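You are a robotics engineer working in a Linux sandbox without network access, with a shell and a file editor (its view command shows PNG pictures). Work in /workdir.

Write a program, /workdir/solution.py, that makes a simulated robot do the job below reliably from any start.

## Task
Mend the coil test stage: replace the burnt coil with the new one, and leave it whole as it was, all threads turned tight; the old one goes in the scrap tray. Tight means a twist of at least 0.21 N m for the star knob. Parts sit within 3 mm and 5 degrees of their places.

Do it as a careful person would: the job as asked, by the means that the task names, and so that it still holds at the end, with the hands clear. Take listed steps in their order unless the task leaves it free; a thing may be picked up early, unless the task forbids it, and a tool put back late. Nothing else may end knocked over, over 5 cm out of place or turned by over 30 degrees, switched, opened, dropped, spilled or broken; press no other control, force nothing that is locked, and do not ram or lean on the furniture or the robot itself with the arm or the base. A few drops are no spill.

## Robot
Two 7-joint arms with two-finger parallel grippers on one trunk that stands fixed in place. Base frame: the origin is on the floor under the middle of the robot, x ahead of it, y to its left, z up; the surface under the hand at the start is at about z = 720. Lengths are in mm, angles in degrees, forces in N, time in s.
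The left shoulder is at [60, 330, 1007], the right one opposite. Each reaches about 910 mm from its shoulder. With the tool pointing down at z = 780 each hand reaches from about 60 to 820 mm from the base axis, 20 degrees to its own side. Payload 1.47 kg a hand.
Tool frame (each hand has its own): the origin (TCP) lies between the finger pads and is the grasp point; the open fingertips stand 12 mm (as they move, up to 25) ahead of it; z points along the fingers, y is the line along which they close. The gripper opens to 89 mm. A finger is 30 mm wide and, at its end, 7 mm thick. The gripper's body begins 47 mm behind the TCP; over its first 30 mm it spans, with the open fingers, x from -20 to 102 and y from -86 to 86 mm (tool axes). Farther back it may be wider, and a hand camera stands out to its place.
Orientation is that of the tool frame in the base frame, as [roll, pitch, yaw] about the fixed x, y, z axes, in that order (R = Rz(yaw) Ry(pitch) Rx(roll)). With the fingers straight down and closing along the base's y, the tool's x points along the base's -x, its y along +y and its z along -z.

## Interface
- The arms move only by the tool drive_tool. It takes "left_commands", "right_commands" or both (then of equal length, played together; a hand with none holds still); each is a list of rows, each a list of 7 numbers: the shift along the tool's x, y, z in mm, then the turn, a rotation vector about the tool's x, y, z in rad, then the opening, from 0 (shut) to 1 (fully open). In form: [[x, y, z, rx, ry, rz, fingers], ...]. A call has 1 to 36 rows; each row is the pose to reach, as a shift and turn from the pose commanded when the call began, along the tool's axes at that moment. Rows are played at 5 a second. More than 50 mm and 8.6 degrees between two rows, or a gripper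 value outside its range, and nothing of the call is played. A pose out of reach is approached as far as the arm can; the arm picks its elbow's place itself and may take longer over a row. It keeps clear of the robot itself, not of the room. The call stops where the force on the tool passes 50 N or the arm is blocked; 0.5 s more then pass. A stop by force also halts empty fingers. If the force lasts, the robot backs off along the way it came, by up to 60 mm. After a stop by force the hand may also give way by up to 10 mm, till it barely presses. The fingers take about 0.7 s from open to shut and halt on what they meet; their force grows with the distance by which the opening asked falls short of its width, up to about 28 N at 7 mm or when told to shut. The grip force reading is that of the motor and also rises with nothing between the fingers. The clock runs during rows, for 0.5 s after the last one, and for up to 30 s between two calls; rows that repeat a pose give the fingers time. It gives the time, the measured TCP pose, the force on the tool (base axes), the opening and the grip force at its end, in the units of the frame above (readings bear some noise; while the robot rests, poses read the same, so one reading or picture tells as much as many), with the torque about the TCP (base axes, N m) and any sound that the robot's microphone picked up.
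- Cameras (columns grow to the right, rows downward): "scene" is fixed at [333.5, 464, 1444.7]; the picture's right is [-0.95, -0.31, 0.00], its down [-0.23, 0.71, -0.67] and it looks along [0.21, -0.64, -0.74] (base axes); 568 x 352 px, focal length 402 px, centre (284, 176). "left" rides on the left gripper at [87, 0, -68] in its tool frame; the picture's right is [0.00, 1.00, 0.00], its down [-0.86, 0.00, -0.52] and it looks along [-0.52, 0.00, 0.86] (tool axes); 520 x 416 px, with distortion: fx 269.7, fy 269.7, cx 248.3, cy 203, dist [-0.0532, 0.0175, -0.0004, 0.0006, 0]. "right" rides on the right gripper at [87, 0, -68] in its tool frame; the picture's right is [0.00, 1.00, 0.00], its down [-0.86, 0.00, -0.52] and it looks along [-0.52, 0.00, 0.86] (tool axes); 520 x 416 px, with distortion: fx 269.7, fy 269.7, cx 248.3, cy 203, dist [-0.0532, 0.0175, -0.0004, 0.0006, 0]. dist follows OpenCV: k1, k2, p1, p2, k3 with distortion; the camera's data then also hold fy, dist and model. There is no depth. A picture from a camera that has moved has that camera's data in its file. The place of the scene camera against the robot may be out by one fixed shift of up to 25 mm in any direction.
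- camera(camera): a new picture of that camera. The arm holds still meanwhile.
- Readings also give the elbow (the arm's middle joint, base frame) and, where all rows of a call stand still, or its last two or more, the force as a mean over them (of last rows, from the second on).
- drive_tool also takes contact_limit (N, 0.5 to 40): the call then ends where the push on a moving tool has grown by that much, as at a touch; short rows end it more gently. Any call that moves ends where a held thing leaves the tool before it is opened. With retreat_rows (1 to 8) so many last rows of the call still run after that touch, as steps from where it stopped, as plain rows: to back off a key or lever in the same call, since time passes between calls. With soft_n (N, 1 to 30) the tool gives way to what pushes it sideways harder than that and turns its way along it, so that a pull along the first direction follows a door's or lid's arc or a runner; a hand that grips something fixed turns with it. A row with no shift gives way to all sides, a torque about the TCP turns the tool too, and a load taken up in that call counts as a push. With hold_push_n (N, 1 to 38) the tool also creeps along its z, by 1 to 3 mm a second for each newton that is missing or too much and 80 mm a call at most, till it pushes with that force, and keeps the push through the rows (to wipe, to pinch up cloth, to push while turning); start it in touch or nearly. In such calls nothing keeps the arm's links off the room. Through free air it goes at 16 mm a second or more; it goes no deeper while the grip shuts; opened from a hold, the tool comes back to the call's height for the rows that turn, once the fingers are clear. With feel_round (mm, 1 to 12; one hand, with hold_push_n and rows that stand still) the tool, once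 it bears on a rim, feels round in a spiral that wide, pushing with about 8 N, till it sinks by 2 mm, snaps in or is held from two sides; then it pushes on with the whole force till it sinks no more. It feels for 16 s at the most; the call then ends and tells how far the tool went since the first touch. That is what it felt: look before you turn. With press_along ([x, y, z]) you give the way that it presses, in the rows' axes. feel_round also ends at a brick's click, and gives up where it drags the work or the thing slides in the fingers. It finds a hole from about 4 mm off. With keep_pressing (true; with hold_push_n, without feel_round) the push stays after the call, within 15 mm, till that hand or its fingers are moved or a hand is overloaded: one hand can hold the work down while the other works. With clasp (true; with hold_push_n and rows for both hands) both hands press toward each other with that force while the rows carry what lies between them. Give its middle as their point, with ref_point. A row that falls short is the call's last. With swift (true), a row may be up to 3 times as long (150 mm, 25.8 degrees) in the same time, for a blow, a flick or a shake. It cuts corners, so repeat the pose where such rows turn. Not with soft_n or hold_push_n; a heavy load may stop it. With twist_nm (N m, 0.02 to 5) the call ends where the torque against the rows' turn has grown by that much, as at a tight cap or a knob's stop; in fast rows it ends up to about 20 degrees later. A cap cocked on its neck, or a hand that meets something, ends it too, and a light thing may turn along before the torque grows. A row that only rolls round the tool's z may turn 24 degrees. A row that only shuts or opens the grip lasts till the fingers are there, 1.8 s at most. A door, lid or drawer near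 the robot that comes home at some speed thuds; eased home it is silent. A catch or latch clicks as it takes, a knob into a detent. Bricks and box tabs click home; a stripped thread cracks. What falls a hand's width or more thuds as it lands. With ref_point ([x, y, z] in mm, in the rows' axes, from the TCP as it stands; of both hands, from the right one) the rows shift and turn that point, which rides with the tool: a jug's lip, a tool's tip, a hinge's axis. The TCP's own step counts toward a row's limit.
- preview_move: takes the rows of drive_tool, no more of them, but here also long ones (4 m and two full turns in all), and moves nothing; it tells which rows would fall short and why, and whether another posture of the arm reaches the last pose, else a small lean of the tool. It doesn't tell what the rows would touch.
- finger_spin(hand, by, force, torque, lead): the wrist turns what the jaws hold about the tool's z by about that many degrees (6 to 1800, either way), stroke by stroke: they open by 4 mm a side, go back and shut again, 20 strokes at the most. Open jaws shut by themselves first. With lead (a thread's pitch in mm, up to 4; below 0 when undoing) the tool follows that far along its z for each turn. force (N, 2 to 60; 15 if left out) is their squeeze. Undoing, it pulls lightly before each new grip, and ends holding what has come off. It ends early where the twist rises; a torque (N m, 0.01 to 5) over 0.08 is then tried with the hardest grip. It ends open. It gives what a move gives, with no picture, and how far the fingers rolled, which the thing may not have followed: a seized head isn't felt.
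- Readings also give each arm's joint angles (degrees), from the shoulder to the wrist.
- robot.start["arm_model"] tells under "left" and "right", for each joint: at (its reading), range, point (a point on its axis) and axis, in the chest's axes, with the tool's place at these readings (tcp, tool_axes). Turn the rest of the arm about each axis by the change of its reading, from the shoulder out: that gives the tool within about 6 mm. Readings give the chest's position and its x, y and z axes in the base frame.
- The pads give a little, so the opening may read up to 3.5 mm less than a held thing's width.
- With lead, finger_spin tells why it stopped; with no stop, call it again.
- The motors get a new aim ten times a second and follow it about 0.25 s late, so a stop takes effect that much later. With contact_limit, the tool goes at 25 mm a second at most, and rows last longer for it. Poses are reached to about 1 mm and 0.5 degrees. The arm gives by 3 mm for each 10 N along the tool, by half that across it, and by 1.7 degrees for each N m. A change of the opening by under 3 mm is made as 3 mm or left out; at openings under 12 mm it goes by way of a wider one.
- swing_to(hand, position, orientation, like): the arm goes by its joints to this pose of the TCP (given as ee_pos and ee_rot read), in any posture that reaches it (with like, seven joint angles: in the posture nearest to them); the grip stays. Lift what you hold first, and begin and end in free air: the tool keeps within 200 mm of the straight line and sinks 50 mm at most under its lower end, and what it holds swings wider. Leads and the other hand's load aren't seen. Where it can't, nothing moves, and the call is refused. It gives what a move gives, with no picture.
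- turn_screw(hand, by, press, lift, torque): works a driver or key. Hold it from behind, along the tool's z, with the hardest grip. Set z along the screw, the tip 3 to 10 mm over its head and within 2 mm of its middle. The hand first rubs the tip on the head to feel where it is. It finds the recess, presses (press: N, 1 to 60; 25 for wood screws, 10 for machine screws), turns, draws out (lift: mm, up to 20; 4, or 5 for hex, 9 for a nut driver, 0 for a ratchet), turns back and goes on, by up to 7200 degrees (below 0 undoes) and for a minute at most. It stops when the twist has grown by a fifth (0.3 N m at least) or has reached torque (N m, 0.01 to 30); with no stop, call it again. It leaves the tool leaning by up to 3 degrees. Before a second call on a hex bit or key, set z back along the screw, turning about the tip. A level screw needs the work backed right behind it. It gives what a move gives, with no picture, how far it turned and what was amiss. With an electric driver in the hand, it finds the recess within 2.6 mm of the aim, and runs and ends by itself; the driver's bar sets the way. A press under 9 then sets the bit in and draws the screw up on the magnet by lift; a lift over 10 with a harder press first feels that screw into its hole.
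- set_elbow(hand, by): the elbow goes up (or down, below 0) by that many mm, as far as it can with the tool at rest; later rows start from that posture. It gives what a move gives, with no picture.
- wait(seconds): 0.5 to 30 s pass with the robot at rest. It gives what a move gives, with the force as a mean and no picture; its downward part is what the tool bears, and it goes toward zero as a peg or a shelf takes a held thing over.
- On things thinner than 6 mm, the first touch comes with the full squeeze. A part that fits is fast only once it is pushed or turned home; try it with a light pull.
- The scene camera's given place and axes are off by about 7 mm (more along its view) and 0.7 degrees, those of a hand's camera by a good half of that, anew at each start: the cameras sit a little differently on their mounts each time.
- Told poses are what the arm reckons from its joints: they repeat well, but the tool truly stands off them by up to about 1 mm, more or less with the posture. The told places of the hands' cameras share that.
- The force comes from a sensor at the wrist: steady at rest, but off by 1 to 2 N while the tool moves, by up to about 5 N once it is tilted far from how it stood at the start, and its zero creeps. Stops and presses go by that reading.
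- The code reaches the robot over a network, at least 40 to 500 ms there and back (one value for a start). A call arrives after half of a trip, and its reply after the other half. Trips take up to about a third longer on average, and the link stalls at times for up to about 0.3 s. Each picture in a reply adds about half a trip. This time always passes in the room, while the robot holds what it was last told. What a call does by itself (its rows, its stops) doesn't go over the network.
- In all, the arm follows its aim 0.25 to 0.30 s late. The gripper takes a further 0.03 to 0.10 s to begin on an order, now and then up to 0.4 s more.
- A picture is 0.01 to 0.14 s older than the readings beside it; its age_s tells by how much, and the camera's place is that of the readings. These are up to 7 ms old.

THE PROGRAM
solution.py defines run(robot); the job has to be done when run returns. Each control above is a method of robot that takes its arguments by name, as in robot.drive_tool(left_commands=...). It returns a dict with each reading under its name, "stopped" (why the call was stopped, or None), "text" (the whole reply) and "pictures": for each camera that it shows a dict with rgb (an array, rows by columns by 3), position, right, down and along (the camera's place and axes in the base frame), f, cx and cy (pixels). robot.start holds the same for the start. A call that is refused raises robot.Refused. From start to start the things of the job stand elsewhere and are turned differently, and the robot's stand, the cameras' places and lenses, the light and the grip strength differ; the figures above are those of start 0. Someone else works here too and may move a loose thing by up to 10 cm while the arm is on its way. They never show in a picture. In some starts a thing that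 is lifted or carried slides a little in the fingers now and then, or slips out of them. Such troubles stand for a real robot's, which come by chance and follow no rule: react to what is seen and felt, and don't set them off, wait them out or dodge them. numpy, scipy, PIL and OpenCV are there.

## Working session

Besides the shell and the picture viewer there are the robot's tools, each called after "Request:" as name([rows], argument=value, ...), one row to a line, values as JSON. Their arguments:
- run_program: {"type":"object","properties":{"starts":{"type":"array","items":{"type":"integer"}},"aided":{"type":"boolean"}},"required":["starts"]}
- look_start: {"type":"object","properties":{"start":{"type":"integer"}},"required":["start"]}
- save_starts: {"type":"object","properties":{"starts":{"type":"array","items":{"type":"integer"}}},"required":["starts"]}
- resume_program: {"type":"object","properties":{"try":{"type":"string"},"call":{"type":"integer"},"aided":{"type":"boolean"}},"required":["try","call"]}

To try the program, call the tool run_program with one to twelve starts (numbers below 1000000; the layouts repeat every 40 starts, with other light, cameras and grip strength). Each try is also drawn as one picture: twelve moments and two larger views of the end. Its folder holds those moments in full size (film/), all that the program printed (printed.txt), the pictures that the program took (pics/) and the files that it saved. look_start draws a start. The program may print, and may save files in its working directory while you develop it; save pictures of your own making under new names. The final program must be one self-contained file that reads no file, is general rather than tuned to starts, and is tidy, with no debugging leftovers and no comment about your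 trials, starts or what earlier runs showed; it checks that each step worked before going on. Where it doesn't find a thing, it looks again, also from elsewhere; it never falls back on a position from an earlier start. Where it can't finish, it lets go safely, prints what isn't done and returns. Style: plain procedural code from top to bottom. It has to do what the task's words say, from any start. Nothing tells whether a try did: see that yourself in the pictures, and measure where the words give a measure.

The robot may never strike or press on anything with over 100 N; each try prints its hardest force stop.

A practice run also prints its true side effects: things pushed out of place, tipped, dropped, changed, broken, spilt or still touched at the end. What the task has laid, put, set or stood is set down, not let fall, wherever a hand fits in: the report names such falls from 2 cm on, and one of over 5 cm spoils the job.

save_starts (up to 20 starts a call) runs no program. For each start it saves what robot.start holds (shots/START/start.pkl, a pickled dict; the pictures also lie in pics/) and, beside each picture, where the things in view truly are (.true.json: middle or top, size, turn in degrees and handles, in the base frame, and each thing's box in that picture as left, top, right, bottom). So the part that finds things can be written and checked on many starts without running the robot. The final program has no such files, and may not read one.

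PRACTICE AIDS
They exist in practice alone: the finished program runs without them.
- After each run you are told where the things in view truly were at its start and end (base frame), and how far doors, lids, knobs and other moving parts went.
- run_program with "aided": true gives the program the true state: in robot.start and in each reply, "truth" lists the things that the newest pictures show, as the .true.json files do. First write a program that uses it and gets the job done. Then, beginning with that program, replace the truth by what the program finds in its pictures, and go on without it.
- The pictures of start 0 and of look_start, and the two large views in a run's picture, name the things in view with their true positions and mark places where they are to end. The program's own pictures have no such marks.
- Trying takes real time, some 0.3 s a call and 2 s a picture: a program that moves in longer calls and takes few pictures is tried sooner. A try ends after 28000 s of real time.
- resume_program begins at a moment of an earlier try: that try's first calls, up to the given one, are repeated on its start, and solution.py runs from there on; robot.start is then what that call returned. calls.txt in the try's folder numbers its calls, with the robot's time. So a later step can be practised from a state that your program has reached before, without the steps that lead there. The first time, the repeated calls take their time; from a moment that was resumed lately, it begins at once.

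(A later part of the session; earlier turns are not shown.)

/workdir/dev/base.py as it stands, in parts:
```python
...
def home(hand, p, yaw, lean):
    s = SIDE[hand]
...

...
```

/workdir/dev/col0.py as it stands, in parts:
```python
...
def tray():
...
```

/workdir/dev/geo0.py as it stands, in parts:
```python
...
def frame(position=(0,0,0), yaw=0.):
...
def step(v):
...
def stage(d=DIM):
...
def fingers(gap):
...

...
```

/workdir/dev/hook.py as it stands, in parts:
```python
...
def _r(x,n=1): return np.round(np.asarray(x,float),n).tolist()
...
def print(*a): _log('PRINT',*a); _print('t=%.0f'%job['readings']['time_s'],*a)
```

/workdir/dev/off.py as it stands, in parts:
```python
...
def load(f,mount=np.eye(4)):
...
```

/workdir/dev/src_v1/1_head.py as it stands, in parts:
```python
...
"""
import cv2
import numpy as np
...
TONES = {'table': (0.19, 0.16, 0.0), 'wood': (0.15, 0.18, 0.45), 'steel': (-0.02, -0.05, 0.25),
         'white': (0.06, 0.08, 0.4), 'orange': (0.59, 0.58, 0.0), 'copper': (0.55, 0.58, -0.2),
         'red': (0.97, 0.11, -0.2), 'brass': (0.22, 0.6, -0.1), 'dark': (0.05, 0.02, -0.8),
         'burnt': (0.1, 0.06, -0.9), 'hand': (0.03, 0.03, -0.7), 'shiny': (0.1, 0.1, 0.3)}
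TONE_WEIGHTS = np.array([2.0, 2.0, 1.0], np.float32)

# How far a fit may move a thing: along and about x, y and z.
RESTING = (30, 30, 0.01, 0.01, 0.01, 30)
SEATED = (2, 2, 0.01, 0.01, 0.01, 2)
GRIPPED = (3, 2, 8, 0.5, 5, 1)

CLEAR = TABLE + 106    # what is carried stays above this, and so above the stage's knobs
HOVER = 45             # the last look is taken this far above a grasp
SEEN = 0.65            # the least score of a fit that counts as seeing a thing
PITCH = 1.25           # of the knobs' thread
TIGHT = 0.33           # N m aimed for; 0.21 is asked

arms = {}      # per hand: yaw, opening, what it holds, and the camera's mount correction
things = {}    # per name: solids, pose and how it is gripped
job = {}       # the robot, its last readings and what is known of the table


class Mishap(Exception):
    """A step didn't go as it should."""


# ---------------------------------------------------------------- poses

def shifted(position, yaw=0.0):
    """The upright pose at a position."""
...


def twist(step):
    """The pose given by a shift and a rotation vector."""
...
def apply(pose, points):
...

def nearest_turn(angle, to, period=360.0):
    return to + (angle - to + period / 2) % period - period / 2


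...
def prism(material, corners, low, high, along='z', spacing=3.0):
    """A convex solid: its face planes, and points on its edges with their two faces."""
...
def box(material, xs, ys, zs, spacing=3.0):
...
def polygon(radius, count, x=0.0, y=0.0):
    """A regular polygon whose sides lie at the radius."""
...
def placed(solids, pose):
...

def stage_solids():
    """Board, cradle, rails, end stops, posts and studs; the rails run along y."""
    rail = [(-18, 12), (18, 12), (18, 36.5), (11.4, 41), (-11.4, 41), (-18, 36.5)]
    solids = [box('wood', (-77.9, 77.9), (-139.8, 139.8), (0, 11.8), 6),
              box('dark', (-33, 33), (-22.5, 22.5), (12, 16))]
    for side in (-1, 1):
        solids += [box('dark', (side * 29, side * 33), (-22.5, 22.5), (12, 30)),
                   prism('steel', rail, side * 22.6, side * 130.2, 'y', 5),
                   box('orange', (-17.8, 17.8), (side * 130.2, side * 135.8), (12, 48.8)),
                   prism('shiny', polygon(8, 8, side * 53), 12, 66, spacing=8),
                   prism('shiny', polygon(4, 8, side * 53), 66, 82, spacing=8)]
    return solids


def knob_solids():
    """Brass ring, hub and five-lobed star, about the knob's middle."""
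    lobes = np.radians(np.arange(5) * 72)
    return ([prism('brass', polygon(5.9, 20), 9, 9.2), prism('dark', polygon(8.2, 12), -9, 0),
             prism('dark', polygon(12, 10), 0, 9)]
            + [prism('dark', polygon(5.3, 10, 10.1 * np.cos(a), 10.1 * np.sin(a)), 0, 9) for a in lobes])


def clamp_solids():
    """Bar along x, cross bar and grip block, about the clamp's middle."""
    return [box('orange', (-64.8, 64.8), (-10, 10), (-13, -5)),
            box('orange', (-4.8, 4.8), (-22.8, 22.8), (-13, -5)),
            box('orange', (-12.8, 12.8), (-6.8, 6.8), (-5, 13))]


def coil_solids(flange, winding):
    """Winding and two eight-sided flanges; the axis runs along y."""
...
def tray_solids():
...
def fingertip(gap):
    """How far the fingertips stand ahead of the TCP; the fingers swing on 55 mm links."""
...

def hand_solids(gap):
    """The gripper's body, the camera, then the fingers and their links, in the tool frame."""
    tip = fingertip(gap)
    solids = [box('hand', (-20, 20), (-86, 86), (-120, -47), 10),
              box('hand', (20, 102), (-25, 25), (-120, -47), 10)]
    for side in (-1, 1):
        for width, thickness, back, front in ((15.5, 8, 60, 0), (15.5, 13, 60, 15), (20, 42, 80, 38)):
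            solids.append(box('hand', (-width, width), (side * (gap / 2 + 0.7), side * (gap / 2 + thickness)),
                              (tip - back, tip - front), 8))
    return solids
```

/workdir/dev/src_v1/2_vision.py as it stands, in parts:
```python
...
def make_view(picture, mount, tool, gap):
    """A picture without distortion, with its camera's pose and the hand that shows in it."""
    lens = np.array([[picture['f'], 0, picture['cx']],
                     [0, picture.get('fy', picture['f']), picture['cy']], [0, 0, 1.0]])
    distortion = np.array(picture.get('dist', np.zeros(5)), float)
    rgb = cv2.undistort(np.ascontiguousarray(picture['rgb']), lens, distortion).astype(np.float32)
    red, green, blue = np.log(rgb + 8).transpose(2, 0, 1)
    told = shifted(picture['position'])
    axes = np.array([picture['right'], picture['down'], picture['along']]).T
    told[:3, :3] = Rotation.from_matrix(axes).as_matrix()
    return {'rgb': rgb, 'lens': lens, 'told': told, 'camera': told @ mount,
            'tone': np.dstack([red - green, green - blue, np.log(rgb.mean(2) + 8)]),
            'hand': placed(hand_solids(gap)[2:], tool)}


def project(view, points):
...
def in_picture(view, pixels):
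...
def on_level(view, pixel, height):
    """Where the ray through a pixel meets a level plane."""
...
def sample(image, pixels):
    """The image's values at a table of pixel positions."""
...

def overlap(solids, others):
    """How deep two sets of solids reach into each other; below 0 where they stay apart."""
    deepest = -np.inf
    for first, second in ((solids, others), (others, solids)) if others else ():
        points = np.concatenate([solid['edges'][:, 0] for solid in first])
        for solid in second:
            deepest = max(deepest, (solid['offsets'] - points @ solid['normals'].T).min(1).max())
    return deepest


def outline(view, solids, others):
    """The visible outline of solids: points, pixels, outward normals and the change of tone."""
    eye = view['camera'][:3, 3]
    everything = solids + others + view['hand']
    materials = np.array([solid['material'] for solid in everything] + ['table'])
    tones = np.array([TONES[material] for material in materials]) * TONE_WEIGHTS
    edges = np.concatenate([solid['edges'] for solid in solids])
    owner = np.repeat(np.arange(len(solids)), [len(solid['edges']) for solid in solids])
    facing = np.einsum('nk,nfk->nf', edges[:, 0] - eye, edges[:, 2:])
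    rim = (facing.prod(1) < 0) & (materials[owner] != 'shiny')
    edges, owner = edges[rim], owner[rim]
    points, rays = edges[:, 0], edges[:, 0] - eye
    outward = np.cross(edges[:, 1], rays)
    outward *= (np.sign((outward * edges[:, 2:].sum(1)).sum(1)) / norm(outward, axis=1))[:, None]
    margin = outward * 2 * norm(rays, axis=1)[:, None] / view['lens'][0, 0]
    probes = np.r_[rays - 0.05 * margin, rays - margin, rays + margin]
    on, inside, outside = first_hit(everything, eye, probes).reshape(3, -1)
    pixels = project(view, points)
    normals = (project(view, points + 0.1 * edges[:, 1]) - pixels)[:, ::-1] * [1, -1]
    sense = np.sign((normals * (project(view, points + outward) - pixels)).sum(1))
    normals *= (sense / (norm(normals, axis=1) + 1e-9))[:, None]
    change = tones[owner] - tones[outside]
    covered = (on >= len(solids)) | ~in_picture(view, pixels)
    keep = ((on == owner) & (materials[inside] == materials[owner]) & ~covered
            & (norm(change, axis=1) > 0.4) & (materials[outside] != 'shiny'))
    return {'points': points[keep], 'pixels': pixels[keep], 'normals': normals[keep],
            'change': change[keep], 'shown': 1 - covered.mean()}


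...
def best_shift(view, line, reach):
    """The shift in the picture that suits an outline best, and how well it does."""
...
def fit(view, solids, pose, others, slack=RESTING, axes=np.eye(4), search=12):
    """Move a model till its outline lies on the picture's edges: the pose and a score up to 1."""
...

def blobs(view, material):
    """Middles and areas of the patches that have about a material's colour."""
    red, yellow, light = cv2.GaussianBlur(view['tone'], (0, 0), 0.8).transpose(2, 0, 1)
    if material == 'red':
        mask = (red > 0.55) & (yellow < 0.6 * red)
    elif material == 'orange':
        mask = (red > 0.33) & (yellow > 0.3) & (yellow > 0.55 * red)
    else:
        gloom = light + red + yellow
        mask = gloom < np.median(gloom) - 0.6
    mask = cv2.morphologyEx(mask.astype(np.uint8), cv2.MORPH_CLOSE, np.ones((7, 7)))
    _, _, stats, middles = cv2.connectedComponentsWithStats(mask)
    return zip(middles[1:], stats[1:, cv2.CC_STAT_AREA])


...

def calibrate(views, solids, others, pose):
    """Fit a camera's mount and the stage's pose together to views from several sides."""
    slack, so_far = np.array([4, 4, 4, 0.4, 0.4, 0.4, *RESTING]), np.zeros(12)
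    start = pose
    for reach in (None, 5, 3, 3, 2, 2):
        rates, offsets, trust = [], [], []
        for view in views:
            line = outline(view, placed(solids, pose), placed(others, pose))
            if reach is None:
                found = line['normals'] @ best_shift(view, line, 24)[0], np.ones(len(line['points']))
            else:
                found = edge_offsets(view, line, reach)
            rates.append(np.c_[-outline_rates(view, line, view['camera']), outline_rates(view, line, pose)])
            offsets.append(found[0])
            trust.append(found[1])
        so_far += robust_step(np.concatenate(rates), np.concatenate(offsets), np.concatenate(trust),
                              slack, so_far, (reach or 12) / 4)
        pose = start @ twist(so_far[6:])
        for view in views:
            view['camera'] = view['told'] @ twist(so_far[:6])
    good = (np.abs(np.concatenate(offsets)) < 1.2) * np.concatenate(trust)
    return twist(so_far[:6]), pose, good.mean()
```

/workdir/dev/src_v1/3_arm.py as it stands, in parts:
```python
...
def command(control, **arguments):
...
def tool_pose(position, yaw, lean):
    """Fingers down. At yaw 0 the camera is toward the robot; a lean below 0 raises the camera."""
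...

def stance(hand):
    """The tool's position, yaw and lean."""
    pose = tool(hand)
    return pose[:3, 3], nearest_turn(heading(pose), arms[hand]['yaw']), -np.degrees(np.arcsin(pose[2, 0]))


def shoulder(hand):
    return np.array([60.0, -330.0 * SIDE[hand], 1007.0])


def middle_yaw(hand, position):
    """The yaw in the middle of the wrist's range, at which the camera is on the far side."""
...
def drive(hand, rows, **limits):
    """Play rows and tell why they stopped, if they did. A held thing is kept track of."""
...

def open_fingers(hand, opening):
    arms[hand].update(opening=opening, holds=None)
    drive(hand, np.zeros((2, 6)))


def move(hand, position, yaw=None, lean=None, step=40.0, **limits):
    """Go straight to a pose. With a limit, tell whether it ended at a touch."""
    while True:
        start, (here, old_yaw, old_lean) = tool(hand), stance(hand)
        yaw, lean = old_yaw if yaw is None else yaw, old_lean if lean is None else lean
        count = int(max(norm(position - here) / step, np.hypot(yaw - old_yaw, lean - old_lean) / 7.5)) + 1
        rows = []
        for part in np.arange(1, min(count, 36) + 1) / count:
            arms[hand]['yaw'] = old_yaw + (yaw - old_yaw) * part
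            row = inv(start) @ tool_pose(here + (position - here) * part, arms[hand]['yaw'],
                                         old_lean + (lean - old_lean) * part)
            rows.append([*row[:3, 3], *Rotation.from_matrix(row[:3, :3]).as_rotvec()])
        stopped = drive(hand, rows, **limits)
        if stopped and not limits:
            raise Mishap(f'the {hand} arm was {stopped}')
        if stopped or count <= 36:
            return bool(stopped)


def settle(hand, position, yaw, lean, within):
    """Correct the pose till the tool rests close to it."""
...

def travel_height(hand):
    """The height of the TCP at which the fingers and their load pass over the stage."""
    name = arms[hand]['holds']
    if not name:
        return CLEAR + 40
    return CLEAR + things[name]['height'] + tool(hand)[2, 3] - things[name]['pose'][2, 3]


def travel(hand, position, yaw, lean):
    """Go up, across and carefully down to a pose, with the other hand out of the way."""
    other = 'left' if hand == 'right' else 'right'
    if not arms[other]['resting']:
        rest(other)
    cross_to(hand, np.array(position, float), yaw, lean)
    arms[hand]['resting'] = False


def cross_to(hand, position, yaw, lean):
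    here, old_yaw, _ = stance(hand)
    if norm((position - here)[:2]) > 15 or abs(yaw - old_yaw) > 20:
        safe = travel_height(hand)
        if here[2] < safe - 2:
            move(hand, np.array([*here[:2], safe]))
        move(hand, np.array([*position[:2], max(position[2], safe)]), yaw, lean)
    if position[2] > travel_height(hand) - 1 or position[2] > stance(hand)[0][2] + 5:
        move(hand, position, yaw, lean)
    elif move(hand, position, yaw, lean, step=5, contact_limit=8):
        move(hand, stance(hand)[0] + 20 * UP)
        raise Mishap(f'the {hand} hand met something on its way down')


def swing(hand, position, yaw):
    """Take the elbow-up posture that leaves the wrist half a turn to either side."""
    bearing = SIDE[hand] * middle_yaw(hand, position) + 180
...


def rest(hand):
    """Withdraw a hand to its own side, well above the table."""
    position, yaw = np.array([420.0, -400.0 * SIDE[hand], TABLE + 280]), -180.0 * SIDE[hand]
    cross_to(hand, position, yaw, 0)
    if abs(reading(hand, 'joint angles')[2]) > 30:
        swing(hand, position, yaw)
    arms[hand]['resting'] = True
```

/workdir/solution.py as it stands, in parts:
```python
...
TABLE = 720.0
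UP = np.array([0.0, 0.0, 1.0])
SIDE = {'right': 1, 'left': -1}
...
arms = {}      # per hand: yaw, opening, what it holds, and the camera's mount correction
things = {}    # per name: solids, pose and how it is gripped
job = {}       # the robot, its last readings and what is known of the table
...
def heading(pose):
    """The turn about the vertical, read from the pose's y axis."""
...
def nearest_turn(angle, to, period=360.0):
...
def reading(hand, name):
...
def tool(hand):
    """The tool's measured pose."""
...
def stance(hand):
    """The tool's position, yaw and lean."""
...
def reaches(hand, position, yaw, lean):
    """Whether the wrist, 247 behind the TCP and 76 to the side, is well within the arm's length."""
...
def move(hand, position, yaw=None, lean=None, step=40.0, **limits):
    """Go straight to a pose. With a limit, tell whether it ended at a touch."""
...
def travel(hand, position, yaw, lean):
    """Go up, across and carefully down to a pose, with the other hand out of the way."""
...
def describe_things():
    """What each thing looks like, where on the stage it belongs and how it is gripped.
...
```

Request:
resume_program(try="014_start166", call=124, aided=true)

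```text
start 166: the program ran to its end; ended at 231 s after 33 calls; force stops 0; side effects: none; picture: runs/015_start166/film.png
truly, at the start (base frame, mm): new coil middle [364.0, -174.0, 745.0], turned -16.0 degrees; coil clamp middle [615.0, 0.0, 799.0], turned -90.0 degrees; star knob middle [562.0, 0.0, 803.0], turned -90.0 degrees; star knob middle [668.0, 0.0, 803.0], turned -90.0 degrees; burnt coil middle [615.0, 0.0, 761.0], turned -90.0 degrees; scrap top [588.0, 260.0, 724.0], turned -78.0 degrees; scrap tray middle [588.0, 260.0, 735.0], turned -78.0 degrees; terminal block middle [545.0, -415.0, 741.0], turned -90.0 degrees; blue relay middle [615.0, -415.0, 744.0], turned -90.0 degrees; blue relay middle [545.0, -475.0, 744.0], turned 0.0 degrees; left parts holder middle [580.0, -445.0, 728.0], turned -90.0 degrees; yellow fuse middle [615.0, -475.0, 741.0], turned 0.0 degrees
truly, at the end (base frame, mm): new coil middle [364.0, -174.0, 745.0], turned -16.0 degrees; coil clamp middle [615.0, 0.0, 799.0], turned -90.0 degrees; star knob middle [431.0, 77.0, 735.0], turned -175.0 degrees; star knob middle [668.0, 0.0, 803.0], turned -90.0 degrees; burnt coil middle [615.0, 0.0, 761.0], turned -90.0 degrees; scrap top [588.0, 260.0, 724.0], turned -78.0 degrees; scrap tray middle [588.0, 260.0, 735.0], turned -78.0 degrees; terminal block middle [545.0, -415.0, 741.0], turned -90.0 degrees; blue relay middle [545.0, -475.0, 744.0], turned 0.0 degrees; blue relay middle [615.0, -415.0, 744.0], turned -90.0 degrees; left parts holder middle [580.0, -445.0, 728.0], turned -90.0 degrees; yellow fuse middle [615.0, -475.0, 741.0], turned 0.0 degrees; leaflet middle [864.0, 29.0, 853.0], turned -86.0 degrees
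t=196 KNOB [([462.0, 236.0, 729.0], 176.0, 180)] {'size': [31.0, 29.0, 18.0], 'foot_top_z': [720.0, 738.0]}
t=196 (array([420. , 399.8, 999.9]), np.float64(180.0), np.float64(-0.1)) (array([ 419.8, -401.1,  999.6]), np.float64(-179.9), np.float64(-0.0)) False True
t=211 gap 16.8
t=214 KNOB [] None
t=214 PREVIEW left [430.0, 100.0, 780.0] 90 -55 {'stopped': None, 'text': 'every row is in reach', 'every row is in reach': '', 'pictures': {}}
t=219 KNOB [([429.0, 75.0, 754.0], 178.0, 101)] {'size': [31.0, 29.0, 18.0], 'foot_top_z': [736.0, 771.0]}
t=222 True (array([429.6, 100.1, 753. ]), np.float64(90.07273835514758), np.float64(-54.9))
t=222 KNOB [([430.0, 74.0, 737.0], 178.0, 101)] {'size': [31.0, 29.0, 18.0], 'foot_top_z': [719.0, 754.0]}
t=225 KNOB [([431.0, 77.0, 735.0], -175.0, 90)] {'size': [31.0, 29.0, 18.0], 'foot_top_z': [720.0, 749.0]}
t=228 KNOB [([431.0, 77.0, 735.0], -175.0, 90)] {'size': [31.0, 29.0, 18.0], 'foot_top_z': [720.0, 749.0]}
t=231 KNOB [([431.0, 77.0, 735.0], -175.0, 90)] {'size': [31.0, 29.0, 18.0], 'foot_top_z': [720.0, 749.0]}
```

```bash
cd /workdir && cut -c1-170 runs/015_start166/log.txt | grep -v "TRUTH\|PRINT"; ls runs/015_start166 runs/015_start166/pics; cat dev/grid.py; python3 dev/grid.py dev/a.png 0.9 3 runs/015_start166/pics/*left.png
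```

```text
 199.8 travel/cross_to/move l [462.0, 226.0, 866.1] y89.9 l25.1 g88.8 F [-0.4, 0.0, 0.0] Tz -0.02 J [9, 6, 15, 128, -28, 60, -47] 
 203.2 travel/cross_to/move l [462.0, 224.7, 815.9] y89.9 l25.1 g88.8 F [-0.2, 0.0, -0.2] Tz -0.01 J [10, 12, 15, 129, -32, 54, -42] 
 204.6 <module>/run/open_fingers l [462.1, 224.7, 815.9] y89.9 l25.1 g31.6 F [-0.3, 0.1, 0.0] Tz -0.01 J [10, 12, 15, 129, -32, 54, -42] 
 205.7 LOOK v001 left stage ([614.5, 0.6], 0.19)
 208.9 run/cross_to/move l [461.7, 225.2, 756.3] y89.9 l25.1 g31.6 F [-0.2, 0.1, 0.0] Tz -0.01 J [11, 20, 13, 129, -38, 47, -35] 
 211.2 <module>/run l [462.4, 225.3, 757.8] y90.2 l24.9 g16.8 F [-0.9, 0.9, 3.9] Tz 0.0 J [10, 20, 13, 129, -38, 48, -36] 
 212.5 <module>/run/move l [461.2, 225.7, 854.4] y90.3 l24.8 g16.8 F [-0.2, 0.0, -0.3] Tz -0.02 J [9, 7, 15, 129, -28, 58, -46] 
 213.6 LOOK v002 left stage ([614.5, 0.6], 0.19)
 216.9 <module>/run/move l [430.6, 100.4, 830.6] y90.0 l-55.2 g16.8 F [-0.1, 0.0, -0.1] Tz 0.03 J [-1, 9, 12, 141, 79, 52, -145] 
 217.9 <module>/run/move l [429.6, 100.5, 769.9] y90.1 l-55.0 g16.8 F [-0.2, -0.1, 0.0] Tz 0.06 J [-1, 21, 12, 139, 84, 49, -154] 
 219.0 LOOK v003 left stage ([614.5, 0.6], 0.19)
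 222.1 <module>/run/move l [429.6, 100.1, 753.0] y90.1 l-54.9 g16.8 F [-0.1, 0.2, 0.4] Tz 0.06 J [-1, 24, 12, 137, 85, 48, -156] stopped in row 11 (left hand): the force 
 223.4 LOOK v004 left stage ([614.5, 0.6], 0.19)
 224.9 <module>/run/open_fingers l [429.5, 99.9, 753.0] y90.0 l-54.5 g44.0 F [-0.2, -0.1, -0.1] Tz 0.04 J [0, 24, 12, 138, 85, 48, -156] 
 226.2 LOOK v005 left stage ([614.5, 0.6], 0.19)
 227.5 <module>/run/move l [429.3, 124.7, 790.1] y90.1 l-54.4 g44.0 F [-0.4, 0.0, 0.0] Tz 0.06 J [-3, 16, 11, 141, 79, 52, -151] 
 229.9 <module>/run/move l [430.0, 99.8, 820.5] y89.9 l-0.2 g44.0 F [-0.2, -0.5, 0.0] Tz 0.01 J [21, 7, 10, 135, -2, 37, -56] 
 231.0 LOOK v006 left stage ([614.5, 0.6], 0.19)
runs/015_start166:
calls.txt
film
film.png
log.txt
pics
printed.txt
solution.py
v001.pkl
v002.pkl
v003.pkl
v004.pkl
v005.pkl
v006.pkl

runs/015_start166/pics:
153_scene.json
153_scene.png
158_left.json
158_left.png
165_left.json
165_left.png
166_scene.json
166_scene.png
171_left.json
171_left.png
172_scene.json
172_scene.png
174_scene.json
174_scene.png
176_left.json
176_left.png
178_scene.json
178_scene.png
180_left.json
180_left.png
182_scene.json
182_scene.png
185_left.json
185_left.png
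186_scene.json
186_scene.png
import sys,pickle,cv2,numpy as np
out=sys.argv[1]; sc=float(sys.argv[2]); nc=int(sys.argv[3])
ims=[]
for f in sys.argv[4:]:
    if f.endswith('.pkl'):
        d=pickle.load(open(f,'rb')); im=np.ascontiguousarray(d['pic']['rgb'][:,:,::-1])
    else: im=cv2.imread(f)
    im=cv2.resize(im,None,fx=sc,fy=sc,interpolation=cv2.INTER_CUBIC if sc>1 else cv2.INTER_AREA)
    cv2.putText(im,'/'.join(f.split('/')[-3:])[-36:],(5,14),0,0.45,(0,255,255),1)
    ims.append(im)
H=max(i.shape[0] for i in ims);W=max(i.shape[1] for i in ims)
ims=[cv2.copyMakeBorder(i,0,H-i.shape[0],0,W-i.shape[1],0) for i in ims]
while len(ims)%nc: ims.append(ims[0]*0)
cv2.imwrite(out,np.vstack([np.hstack(ims[i:i+nc]) for i in range(0,len(ims),nc)]))
```

View /workdir/dev/a.png

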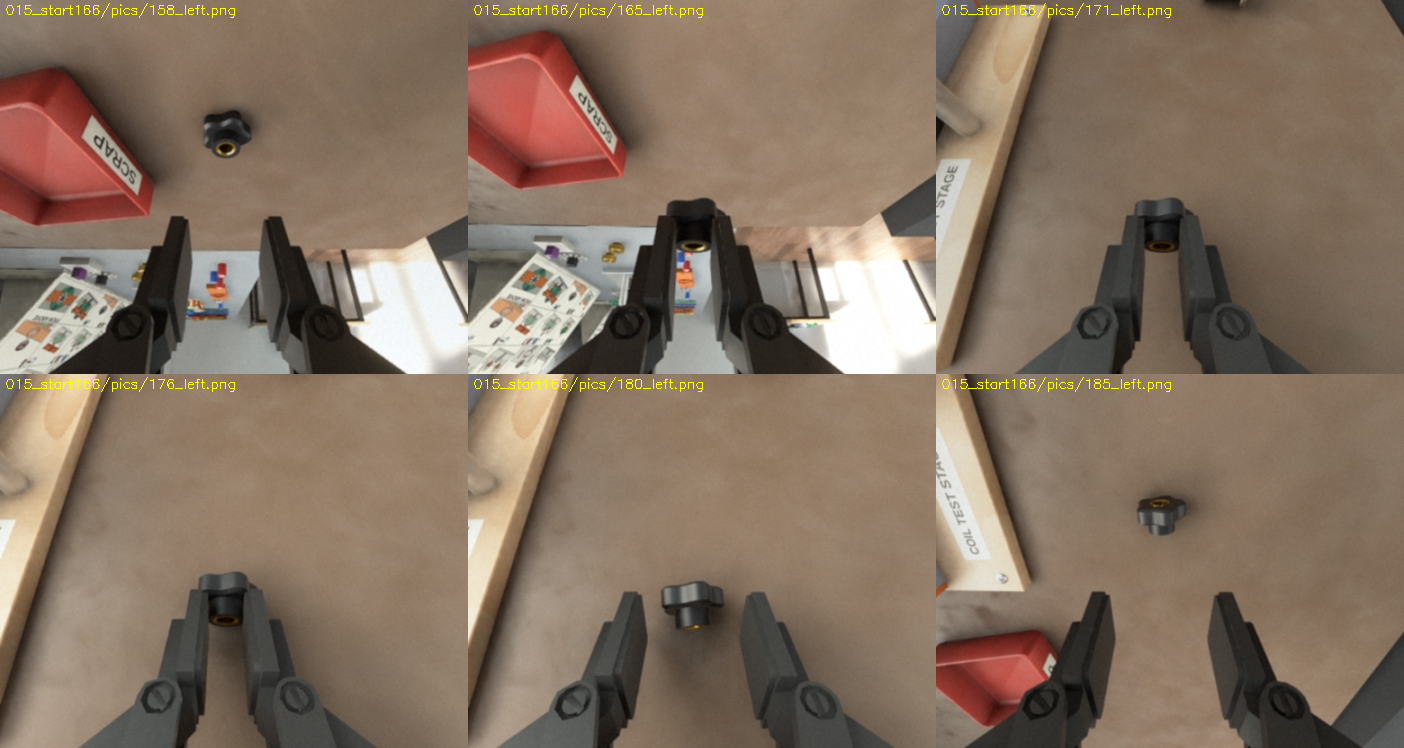

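```bash
cd /workdir && cat > dev/x2.py <<'E'

def run(robot):
    import pickle
    job.clear(); job.update(robot=robot, readings=robot.start, blocked=[])
    d=pickle.load(open('/workdir/runs/014_start166/v013.pkl','rb')); describe_things()
    for n,(P,l) in d['things'].items(): things[n].update(pose=P,lost=l)
    arms.update(d['arms'])
    for h in SIDE: arms[h]['yaw']=nearest_turn(heading(tool(h)),-180*SIDE[h])
    for h in ('left','right'):
        S=SIDE[h]
        for x,y in ((330,-250),(330,0),(330,200),(430,-250),(430,0),(430,200),(530,-250),(530,0),(530,200)):
            p=np.array([x,y*S,TABLE+110.])
            for yaw in (-90*S,):
                travel(h,p+40*UP,yaw,0); move(h,p,yaw,-55)
                print(h,x,y*S,yaw,reaches(h,p,yaw,-55),_r(stance(h)[0]-p),_r(stance(h)[1:]),_r(reading(h,'joint angles'),0),_r(reading(h,'elbow'),0))
                move(h,p+40*UP,yaw,0)
                print('      back',_r(reading(h,'joint angles'),0))
E
cat src/[1-9]_*.py dev/hook.py dev/x2.py > solution.py
```

```text
(no output)
```

Request:
resume_program(try="014_start166", call=124, aided=true)

```text
start 166: the program ran to its end; ended at 343 s after 74 calls; force stops 0; side effects: none; picture: runs/016_start166/film.png
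truly, at the start (base frame, mm): new coil middle [364.0, -174.0, 745.0], turned -16.0 degrees; coil clamp middle [615.0, 0.0, 799.0], turned -90.0 degrees; star knob middle [562.0, 0.0, 803.0], turned -90.0 degrees; star knob middle [668.0, 0.0, 803.0], turned -90.0 degrees; burnt coil middle [615.0, 0.0, 761.0], turned -90.0 degrees; scrap top [588.0, 260.0, 724.0], turned -78.0 degrees; scrap tray middle [588.0, 260.0, 735.0], turned -78.0 degrees; terminal block middle [545.0, -415.0, 741.0], turned -90.0 degrees; blue relay middle [615.0, -415.0, 744.0], turned -90.0 degrees; blue relay middle [545.0, -475.0, 744.0], turned 0.0 degrees; left parts holder middle [580.0, -445.0, 728.0], turned -90.0 degrees; yellow fuse middle [615.0, -475.0, 741.0], turned 0.0 degrees
truly, at the end (base frame, mm): new coil middle [364.0, -174.0, 745.0], turned -16.0 degrees; coil clamp middle [615.0, 0.0, 799.0], turned -90.0 degrees; star knob middle [462.0, 236.0, 729.0], turned 176.0 degrees; star knob middle [668.0, 0.0, 803.0], turned -90.0 degrees; burnt coil middle [615.0, 0.0, 761.0], turned -90.0 degrees; scrap top [588.0, 260.0, 724.0], turned -78.0 degrees; scrap tray middle [588.0, 260.0, 735.0], turned -78.0 degrees; red magnet middle [465.0, 550.0, 730.0], turned -90.0 degrees; blue magnet middle [480.0, 605.0, 730.0], turned -90.0 degrees; leaflet middle [864.0, 29.0, 853.0], turned -86.0 degrees; ball bearing middle [555.0, 655.0, 725.0], turned -90.0 degrees
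0, 119.0, -3.0, 49.0, -46.0]
t=240 left 430 -200 90 True [-0.2, -1.2, 1.0] [90.2, -55.1] [-6.0, 58.0, 64.0, 118.0, 20.0, -7.0, -84.0] [325.0, 308.0, 1142.0]
t=242       back [48.0, 41.0, 10.0, 76.0, -7.0, 65.0, -31.0]
t=248 left 530 250 90 True [0.1, 0.2, 0.5] [90.4, -55.1] [-10.0, 24.0, -2.0, 120.0, 61.0, 69.0, -142.0] [225.0, 360.0, 1253.0]
t=251       back [15.0, 9.0, -6.0, 124.0, 1.0, 48.0, -81.0]
t=256 left 530 0 90 True [0.3, 0.1, -0.2] [89.9, -55.0] [-7.0, 30.0, 31.0, 118.0, 71.0, 38.0, -131.0] [249.0, 325.0, 1237.0]
t=258       back [32.0, 25.0, 4.0, 100.0, -2.0, 55.0, -53.0]
t=265 left 530 -200 90 True [-0.1, -0.5, 0.5] [90.3, -54.7] [2.0, 57.0, 52.0, 98.0, 32.0, 11.0, -95.0] [321.0, 279.0, 1140.0]
t=267       back [47.0, 60.0, 4.0, 41.0, -4.0, 78.0, -40.0]
t=278 right 330 -250 -90 True [0.9, 0.0, -0.4] [-89.7, -55.1] [38.0, -7.0, -58.0, 159.0, 54.0, 62.0, -151.0] [81.0, -370.0, 1301.0]
t=280       back [16.0, -30.0, 1.0, 162.0, 0.0, 49.0, -74.0]
t=285 right 330 0 -90 True [-0.3, 0.7, 0.8] [-89.8, -54.9] [28.0, 2.0, 7.0, 152.0, 105.0, 43.0, -149.0] [111.0, -295.0, 1298.0]
t=287       back [29.0, -0.0, 22.0, 135.0, 1.0, 46.0, -40.0]
t=292 right 330 200 -90 True [0.2, 0.7, 0.4] [-90.0, -54.9] [-1.0, 52.0, 60.0, 133.0, -4.0, -21.0, -55.0] [309.0, -290.0, 1165.0]
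t=294       back [47.0, 30.0, 19.0, 94.0, -11.0, 57.0, -20.0]
t=301 right 430 -250 -90 True [0.4, -1.4, -0.4] [-90.0, -54.7] [6.0, 11.0, -21.0, 140.0, 62.0, 69.0, -150.0] [167.0, -338.0, 1285.0]
t=303       back [14.0, -9.0, -2.0, 144.0, -0.0, 45.0, -77.0]
t=308 right 430 0 -90 True [0.6, -0.0, 0.6] [-90.2, -54.8] [8.0, 15.0, 20.0, 136.0, 90.0, 42.0, -142.0] [179.0, -296.0, 1278.0]
t=310       back [31.0, 12.0, 12.0, 119.0, -3.0, 49.0, -46.0]
t=315 right 430 200 -90 True [0.3, -0.2, -0.2] [-90.1, -54.9] [-6.0, 58.0, 63.0, 118.0, 15.0, -6.0, -79.0] [325.0, -310.0, 1141.0]
t=318       back [47.0, 40.0, 12.0, 76.0, -8.0, 64.0, -30.0]
t=324 right 530 -250 -90 True [-0.5, 0.3, 0.8] [-90.3, -55.0] [-12.0, 24.0, -0.0, 120.0, 60.0, 68.0, -142.0] [224.0, -364.0, 1253.0]
t=326       back [13.0, 8.0, -3.0, 124.0, 1.0, 48.0, -81.0]
t=331 right 530 0 -90 True [-0.6, 0.9, 0.1] [-90.0, -55.1] [-9.0, 31.0, 34.0, 118.0, 70.0, 37.0, -130.0] [251.0, -330.0, 1235.0]
t=334       back [30.0, 25.0, 5.0, 100.0, -3.0, 55.0, -53.0]
t=340 right 530 200 -90 True [0.3, -0.5, -0.5] [-90.2, -54.8] [1.0, 58.0, 54.0, 98.0, 28.0, 10.0, -92.0] [325.0, -284.0, 1135.0]
t=343       back [46.0, 60.0, 6.0, 41.0, -5.0, 79.0, -40.0]
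```

```bash
cd /workdir && python3 - <<'E'
import re
def sub(path,old,new,count=1):
    s=open(path).read(); assert s.count(old)>=1,(path,old); open(path,'w').write(s.replace(old,new,count))
def between(path,a,b,new):
    s=open(path).read(); i=s.index(a); j=s.index(b,i) if b else len(s); open(path,'w').write(s[:i]+new+s[j:])

H='src/1_head.py'
between(H,'# How far a fit may move','class Mishap','''# How far a fit may move a thing: along and about x, y and z.
RESTING = (30, 30, 0.01, 0.01, 0.01, 30)
TUMBLED = (30, 30, 15, 20, 20, 30)
SEATED = (2, 2, 0.01, 0.01, 0.01, 2)
THREADED = (1, 1, 6, 0.01, 0.01, 20)
GRIPPED = (3, 2, 8, 0.01, 0.01, 1)
PIVOTED = (3, 2, 8, 0.5, 8, 1)

CLEAR = TABLE + 106    # what is carried stays above this, and so above the stage's knobs
HOVER = 45             # the last look is taken this far above a grasp
SEEN = 0.65            # the least score of a fit that counts as seeing a thing
SURE = 0.85            # a score that leaves no doubt
PITCH = 1.25           # of the knobs' thread
TRAVEL = 7.2           # of a knob on its thread
TIGHT = 0.33           # N m aimed for; 0.21 is asked

arms = {}      # per hand: yaw, opening, what it holds, and the camera's mount correction
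things = {}    # per name: solids, pose, and the way it rests and is gripped
job = {}       # the robot, its last readings and what is known of the table


''')
sub(H,'''def nearest_turn(''','''def tilt_of(pose):
    return np.degrees(np.arctan2(norm(pose[:2, 2]), pose[2, 2]))


def nearest_turn(''')
sub(H,'''def stage_solids():''','''def lowest(solids):
    return min(solid['edges'][:, 0, 2].min() for solid in solids)


def overlap(solids, others):
    """How deep two sets of solids reach into each other; below 0 where they stay apart."""
    deepest = -np.inf
    for first, second in ((solids, others), (others, solids)) if others else ():
        points = np.concatenate([solid['edges'][:, 0] for solid in first]).T
        for solid in second:
            deepest = max(deepest, (solid['offsets'][:, None] - solid['normals'] @ points).min(0).max())
    return deepest


def table_solids():
    return [box('table', (0, 2000), (-2000, 2000), (TABLE - 200, TABLE), 2000)]


def stage_solids():''')
between(H,'def knob_solids','def clamp_solids','''def knob_solids():
    """Hub, five-lobed star and the ends of the brass bush, about the knob's middle."""
    lobes = np.radians(90 + np.arange(5) * 72)
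    return ([prism('dark', polygon(8.2, 12), -9, 0), prism('dark', polygon(12, 10), 0, 9)]
            + [prism('dark', polygon(5.3, 10, 10.1 * np.cos(a), 10.1 * np.sin(a)), 0, 9) for a in lobes]
            + [prism('brass', polygon(5.9, 20), end * 9, end * 9.2) for end in (-1, 1)])


''')
between(H,'def hand_solids',None,'''def hand_solids(gap):
    """Wrist, gripper body and camera, then the fingers and their links, in the tool frame."""
    tip = fingertip(gap)
    solids = [box('hand', (-50, 50), (-50, 50), (-250, -120), 10),
              box('hand', (-20, 20), (-86, 86), (-120, -47), 10),
              box('hand', (20, 102), (-25, 25), (-120, -47), 10)]
    for side in (-1, 1):
        for width, thickness, back, front in ((15.5, 8, 60, 0), (15.5, 13, 60, 15), (20, 42, 80, 38)):
            solids.append(box('hand', (-width, width), (side * (gap / 2 + 0.7), side * (gap / 2 + thickness)),
                              (tip - back, tip - front), 8))
    return solids


''')

V='src/2_vision.py'
sub(V,'hand_solids(gap)[2:]','hand_solids(gap)[3:]')
between(V,'def overlap','def outline(','')
between(V,'def blobs','def calibrate','''def blobs(view, colour, known):
    """Middles and areas of the patches of a colour, apart from those that known solids account for."""
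    red, yellow, light = cv2.GaussianBlur(view['tone'], (0, 0), 0.8).transpose(2, 0, 1)
    gloom = light + red + yellow
    mask, materials = {'red': ((red > 0.55) & (yellow < 0.6 * red), ()),
                       'orange': ((red > 0.33) & (yellow > 0.3) & (yellow > 0.55 * red), ('orange', 'copper')),
                       'dark': (gloom < np.median(gloom) - 0.6, ('dark', 'burnt', 'hand'))}[colour]
    mask = cv2.morphologyEx(mask.astype(np.uint8), cv2.MORPH_CLOSE, np.ones((7, 7)))
    for solid in known + view['hand']:
        if solid['material'] in materials:
            hull = cv2.convexHull(project(view, solid['edges'][:, 0]).clip(-9999, 9999).astype(np.int32))
            cv2.polylines(cv2.fillConvexPoly(mask, hull, 0), [hull], True, 0, 3)
    _, _, stats, middles = cv2.connectedComponentsWithStats(mask)
    return zip(middles[1:], stats[1:, cv2.CC_STAT_AREA])


def supported(view, solids, pose, others):
    """The poses along the line of sight at which a model lies on the table or on other things."""
    ray = view['camera'][:3, 3] - pose[:3, 3]
    poses, height, blocked = [], 0, True
    while height < 90:
        raised = shifted(ray * height / ray[2]) @ pose
        depth = overlap(placed(solids, raised), others) - 3.5
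        if blocked and depth < 0:
            poses.append(raised)
        blocked = depth >= 0
        height += max(4, -depth * ray[2] / norm(ray))
    return poses


''')

A='src/3_arm.py'
between(A,'def stance','def shoulder','''def stance(hand):
    """The tool's position, yaw and lean."""
    pose = tool(hand)
    return pose[:3, 3], nearest_turn(heading(pose), arms[hand]['yaw']), -np.degrees(np.arcsin(pose[2, 0]))


''')
between(A,'def open_fingers','def move','''def open_fingers(hand, opening):
    if arms[hand]['opening'] != opening:
        arms[hand].update(opening=opening, holds=None)
        drive(hand, np.zeros((2, 6)))


''')
between(A,'def travel_height','def swing','''def travel_height(hand):
    """The height of the TCP at which the fingers and their load pass over the stage."""
    name = arms[hand]['holds']
    hangs = tool(hand)[2, 3] - lowest(solids_of(name)) if name else 0
    return CLEAR + max(hangs, 30)


def cross_to(hand, position, yaw, lean):
    """Go up, across and carefully down to a pose."""
    here, old_yaw, old_lean = stance(hand)
    safe = travel_height(hand)
    if norm((position - here)[:2]) > 15 or np.hypot(yaw - old_yaw, lean - old_lean) > 20:
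        if here[2] < safe - 2:
            move(hand, np.array([*here[:2], safe]))
        if position[2] < safe - 2:
            move(hand, np.array([*position[:2], safe]), yaw, lean)
    if position[2] >= min(safe - 2, stance(hand)[0][2] + 5):
        move(hand, position, yaw, lean)
    elif move(hand, position, yaw, lean, step=5, contact_limit=8):
        move(hand, stance(hand)[0] + 20 * UP)
        raise Mishap(f'the {hand} hand met something on its way down')


def travel(hand, position, yaw, lean):
    """Cross to a pose with the other hand out of the way."""
    other = 'left' if hand == 'right' else 'right'
    if not arms[other]['resting']:
        rest(other)
    arms[hand]['resting'] = False
    cross_to(hand, np.array(position, float), yaw, lean)


''')
between(A,'def rest(',None,'''def rest(hand):
    """Withdraw a hand to its own side, well above the table."""
    position, yaw = np.array([420.0, -400.0 * SIDE[hand], TABLE + 280]), -180.0 * SIDE[hand]
    cross_to(hand, position, yaw, 0)
    if abs(reading(hand, 'joint angles')[2]) > 30:
        swing(hand, position, yaw)
    arms[hand]['resting'] = True


def raise_hands():
    """Bring both hands high up in front of the robot, from where they overlook the table."""
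    for hand in ('left', 'right'):
        swing(hand, np.array([470.0, -220.0 * SIDE[hand], TABLE + 290]), -12.0 * SIDE[hand])
        arms[hand]['resting'] = False


''')
E
cat > src/4_find.py <<'E'
# ---------------------------------------------------------------- knowing where things are

def lying(turn, height, period, width=0, grip=(0, 0, 0), depth=0):
    """One way for a thing to lie, and to be gripped then.

    turn: from upright, as a rotation vector; height: of its origin above what bears it;
    period: the turn about the vertical after which it looks the same; width: between the pads;
    grip: the point of it that the pads take; depth: how far the fingertips go past that.
    """
    return {'turn': turn, 'tilt': norm(turn), 'height': height, 'period': period,
            'width': width, 'opening': width + 16, 'grip': grip, 'depth': depth}


def describe_things():
    """What each thing looks like, how it may lie and where it belongs.

    colour, patch: the patch that gives it away in a picture, with its size and height above the origin;
    step: between the turns tried for it; seat, parking: its places, in the stage's frame;
    entry: how far above its seat it begins to engage.
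    """
    coil = {'step': 15, 'seat': (0, 0, 41), 'entry': 25, 'parking': (-170, 0, 0),
            'ways': [lying((0, 0, 0), 25, 180, 44, (0, 0, 13), 8), lying((90, 0, 0), 22, 45, 49, (0, 8, 0), 8)]}
    knob = {'solids': knob_solids(), 'colour': 'dark', 'patch': (28, 0), 'step': 18, 'entry': 8,
            'ways': [lying((0, 0, 0), 9, 36, 29, (0, 0, 4.5), 8),
                     lying((0, -55, 0), 12, 360, 29, (0, 0, 4.5), 8),
                     lying((0, -90, 0), 15, 360, 29, (0, 0, 4.5), 7),
                     lying((0, -180, 0), 9, 36, 16, (0, 0, -4.5), 2)]}
    things.clear()
    things.update({
        'stage': {'solids': stage_solids(), 'colour': 'orange', 'patch': (50, 76), 'step': 6,
                  'ways': [lying((0, 0, 0), 0, 180)]},
        'tray': {'solids': tray_solids(), 'colour': 'red', 'patch': (115, 15), 'step': 10,
                 'ways': [lying((0, 0, 0), 0, 90)]},
        'new coil': dict(coil, solids=coil_solids('white', 'copper'), colour='orange', patch=(32, 0)),
        'burnt coil': dict(coil, solids=coil_solids('burnt', 'burnt'), colour='dark', patch=(52, 0)),
        'clamp': {'solids': clamp_solids(), 'colour': 'orange', 'patch': (55, -3), 'step': 7.5,
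                  'seat': (0, 0, 79), 'entry': 16, 'parking': (-180, 0, 0),
                  'ways': [lying((0, 0, 0), 13, 180, 14, (0, 0, 5), 7)]},
        'near knob': dict(knob, seat=(-53, 0, 83), parking=(-140, -90, 0)),
        'far knob': dict(knob, seat=(53, 0, 83), parking=(-140, 90, 0))})
    for thing in things.values():
        thing.update(thing['ways'][0], pose=None, lost=True)


def place(name):
    return things[name]['pose'][:3, 3]


def seat(name):
    return things['stage']['pose'] @ shifted(things[name]['seat'])


def upright(name):
    return tilt_of(things[name]['pose']) < 4


def on_seat(name):
    """Whether a thing is on or in its place on the stage, if not yet quite home."""
    if things[name]['lost'] or 'seat' not in things[name]:
        return False
    off = place(name) - seat(name)[:3, 3]
    return upright(name) and norm(off[:2]) < 7 and abs(off[2]) < things[name]['entry'] + 2


def solids_of(name):
    return placed(things[name]['solids'], things[name]['pose'])


def scenery(without):
    """The solids of all other things whose place is known."""
    return [solid for name in things if name != without and not things[name]['lost'] for solid in solids_of(name)]


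def set_stage(pose):
    """Note the stage's pose; what sits on it moves along."""
    change = pose @ inv(things['stage']['pose'])
    held = [arm['holds'] for arm in arms.values()]
    for name in [name for name in things if on_seat(name) and name not in held] + ['stage']:
        things[name]['pose'] = change @ things[name]['pose']


def could_lie_at(name, point):
    """Whether a point is near where a thing was last, and not on the card that stands behind the stage."""
    if things[name]['pose'] is None:
        return norm(point[:2] - [550, 0]) < 550
    x, y, _ = apply(inv(things['stage']['pose']), point)
    return norm((point - place(name))[:2]) < 450 and x < (115 if abs(y) < 170 else 200)


def best_of(sightings):
    return max(sightings, key=lambda one: one['score'], default={'score': 0.0})


def believe(name, found):
    """Note a sighting of a thing if it is good enough, and tell whether it was."""
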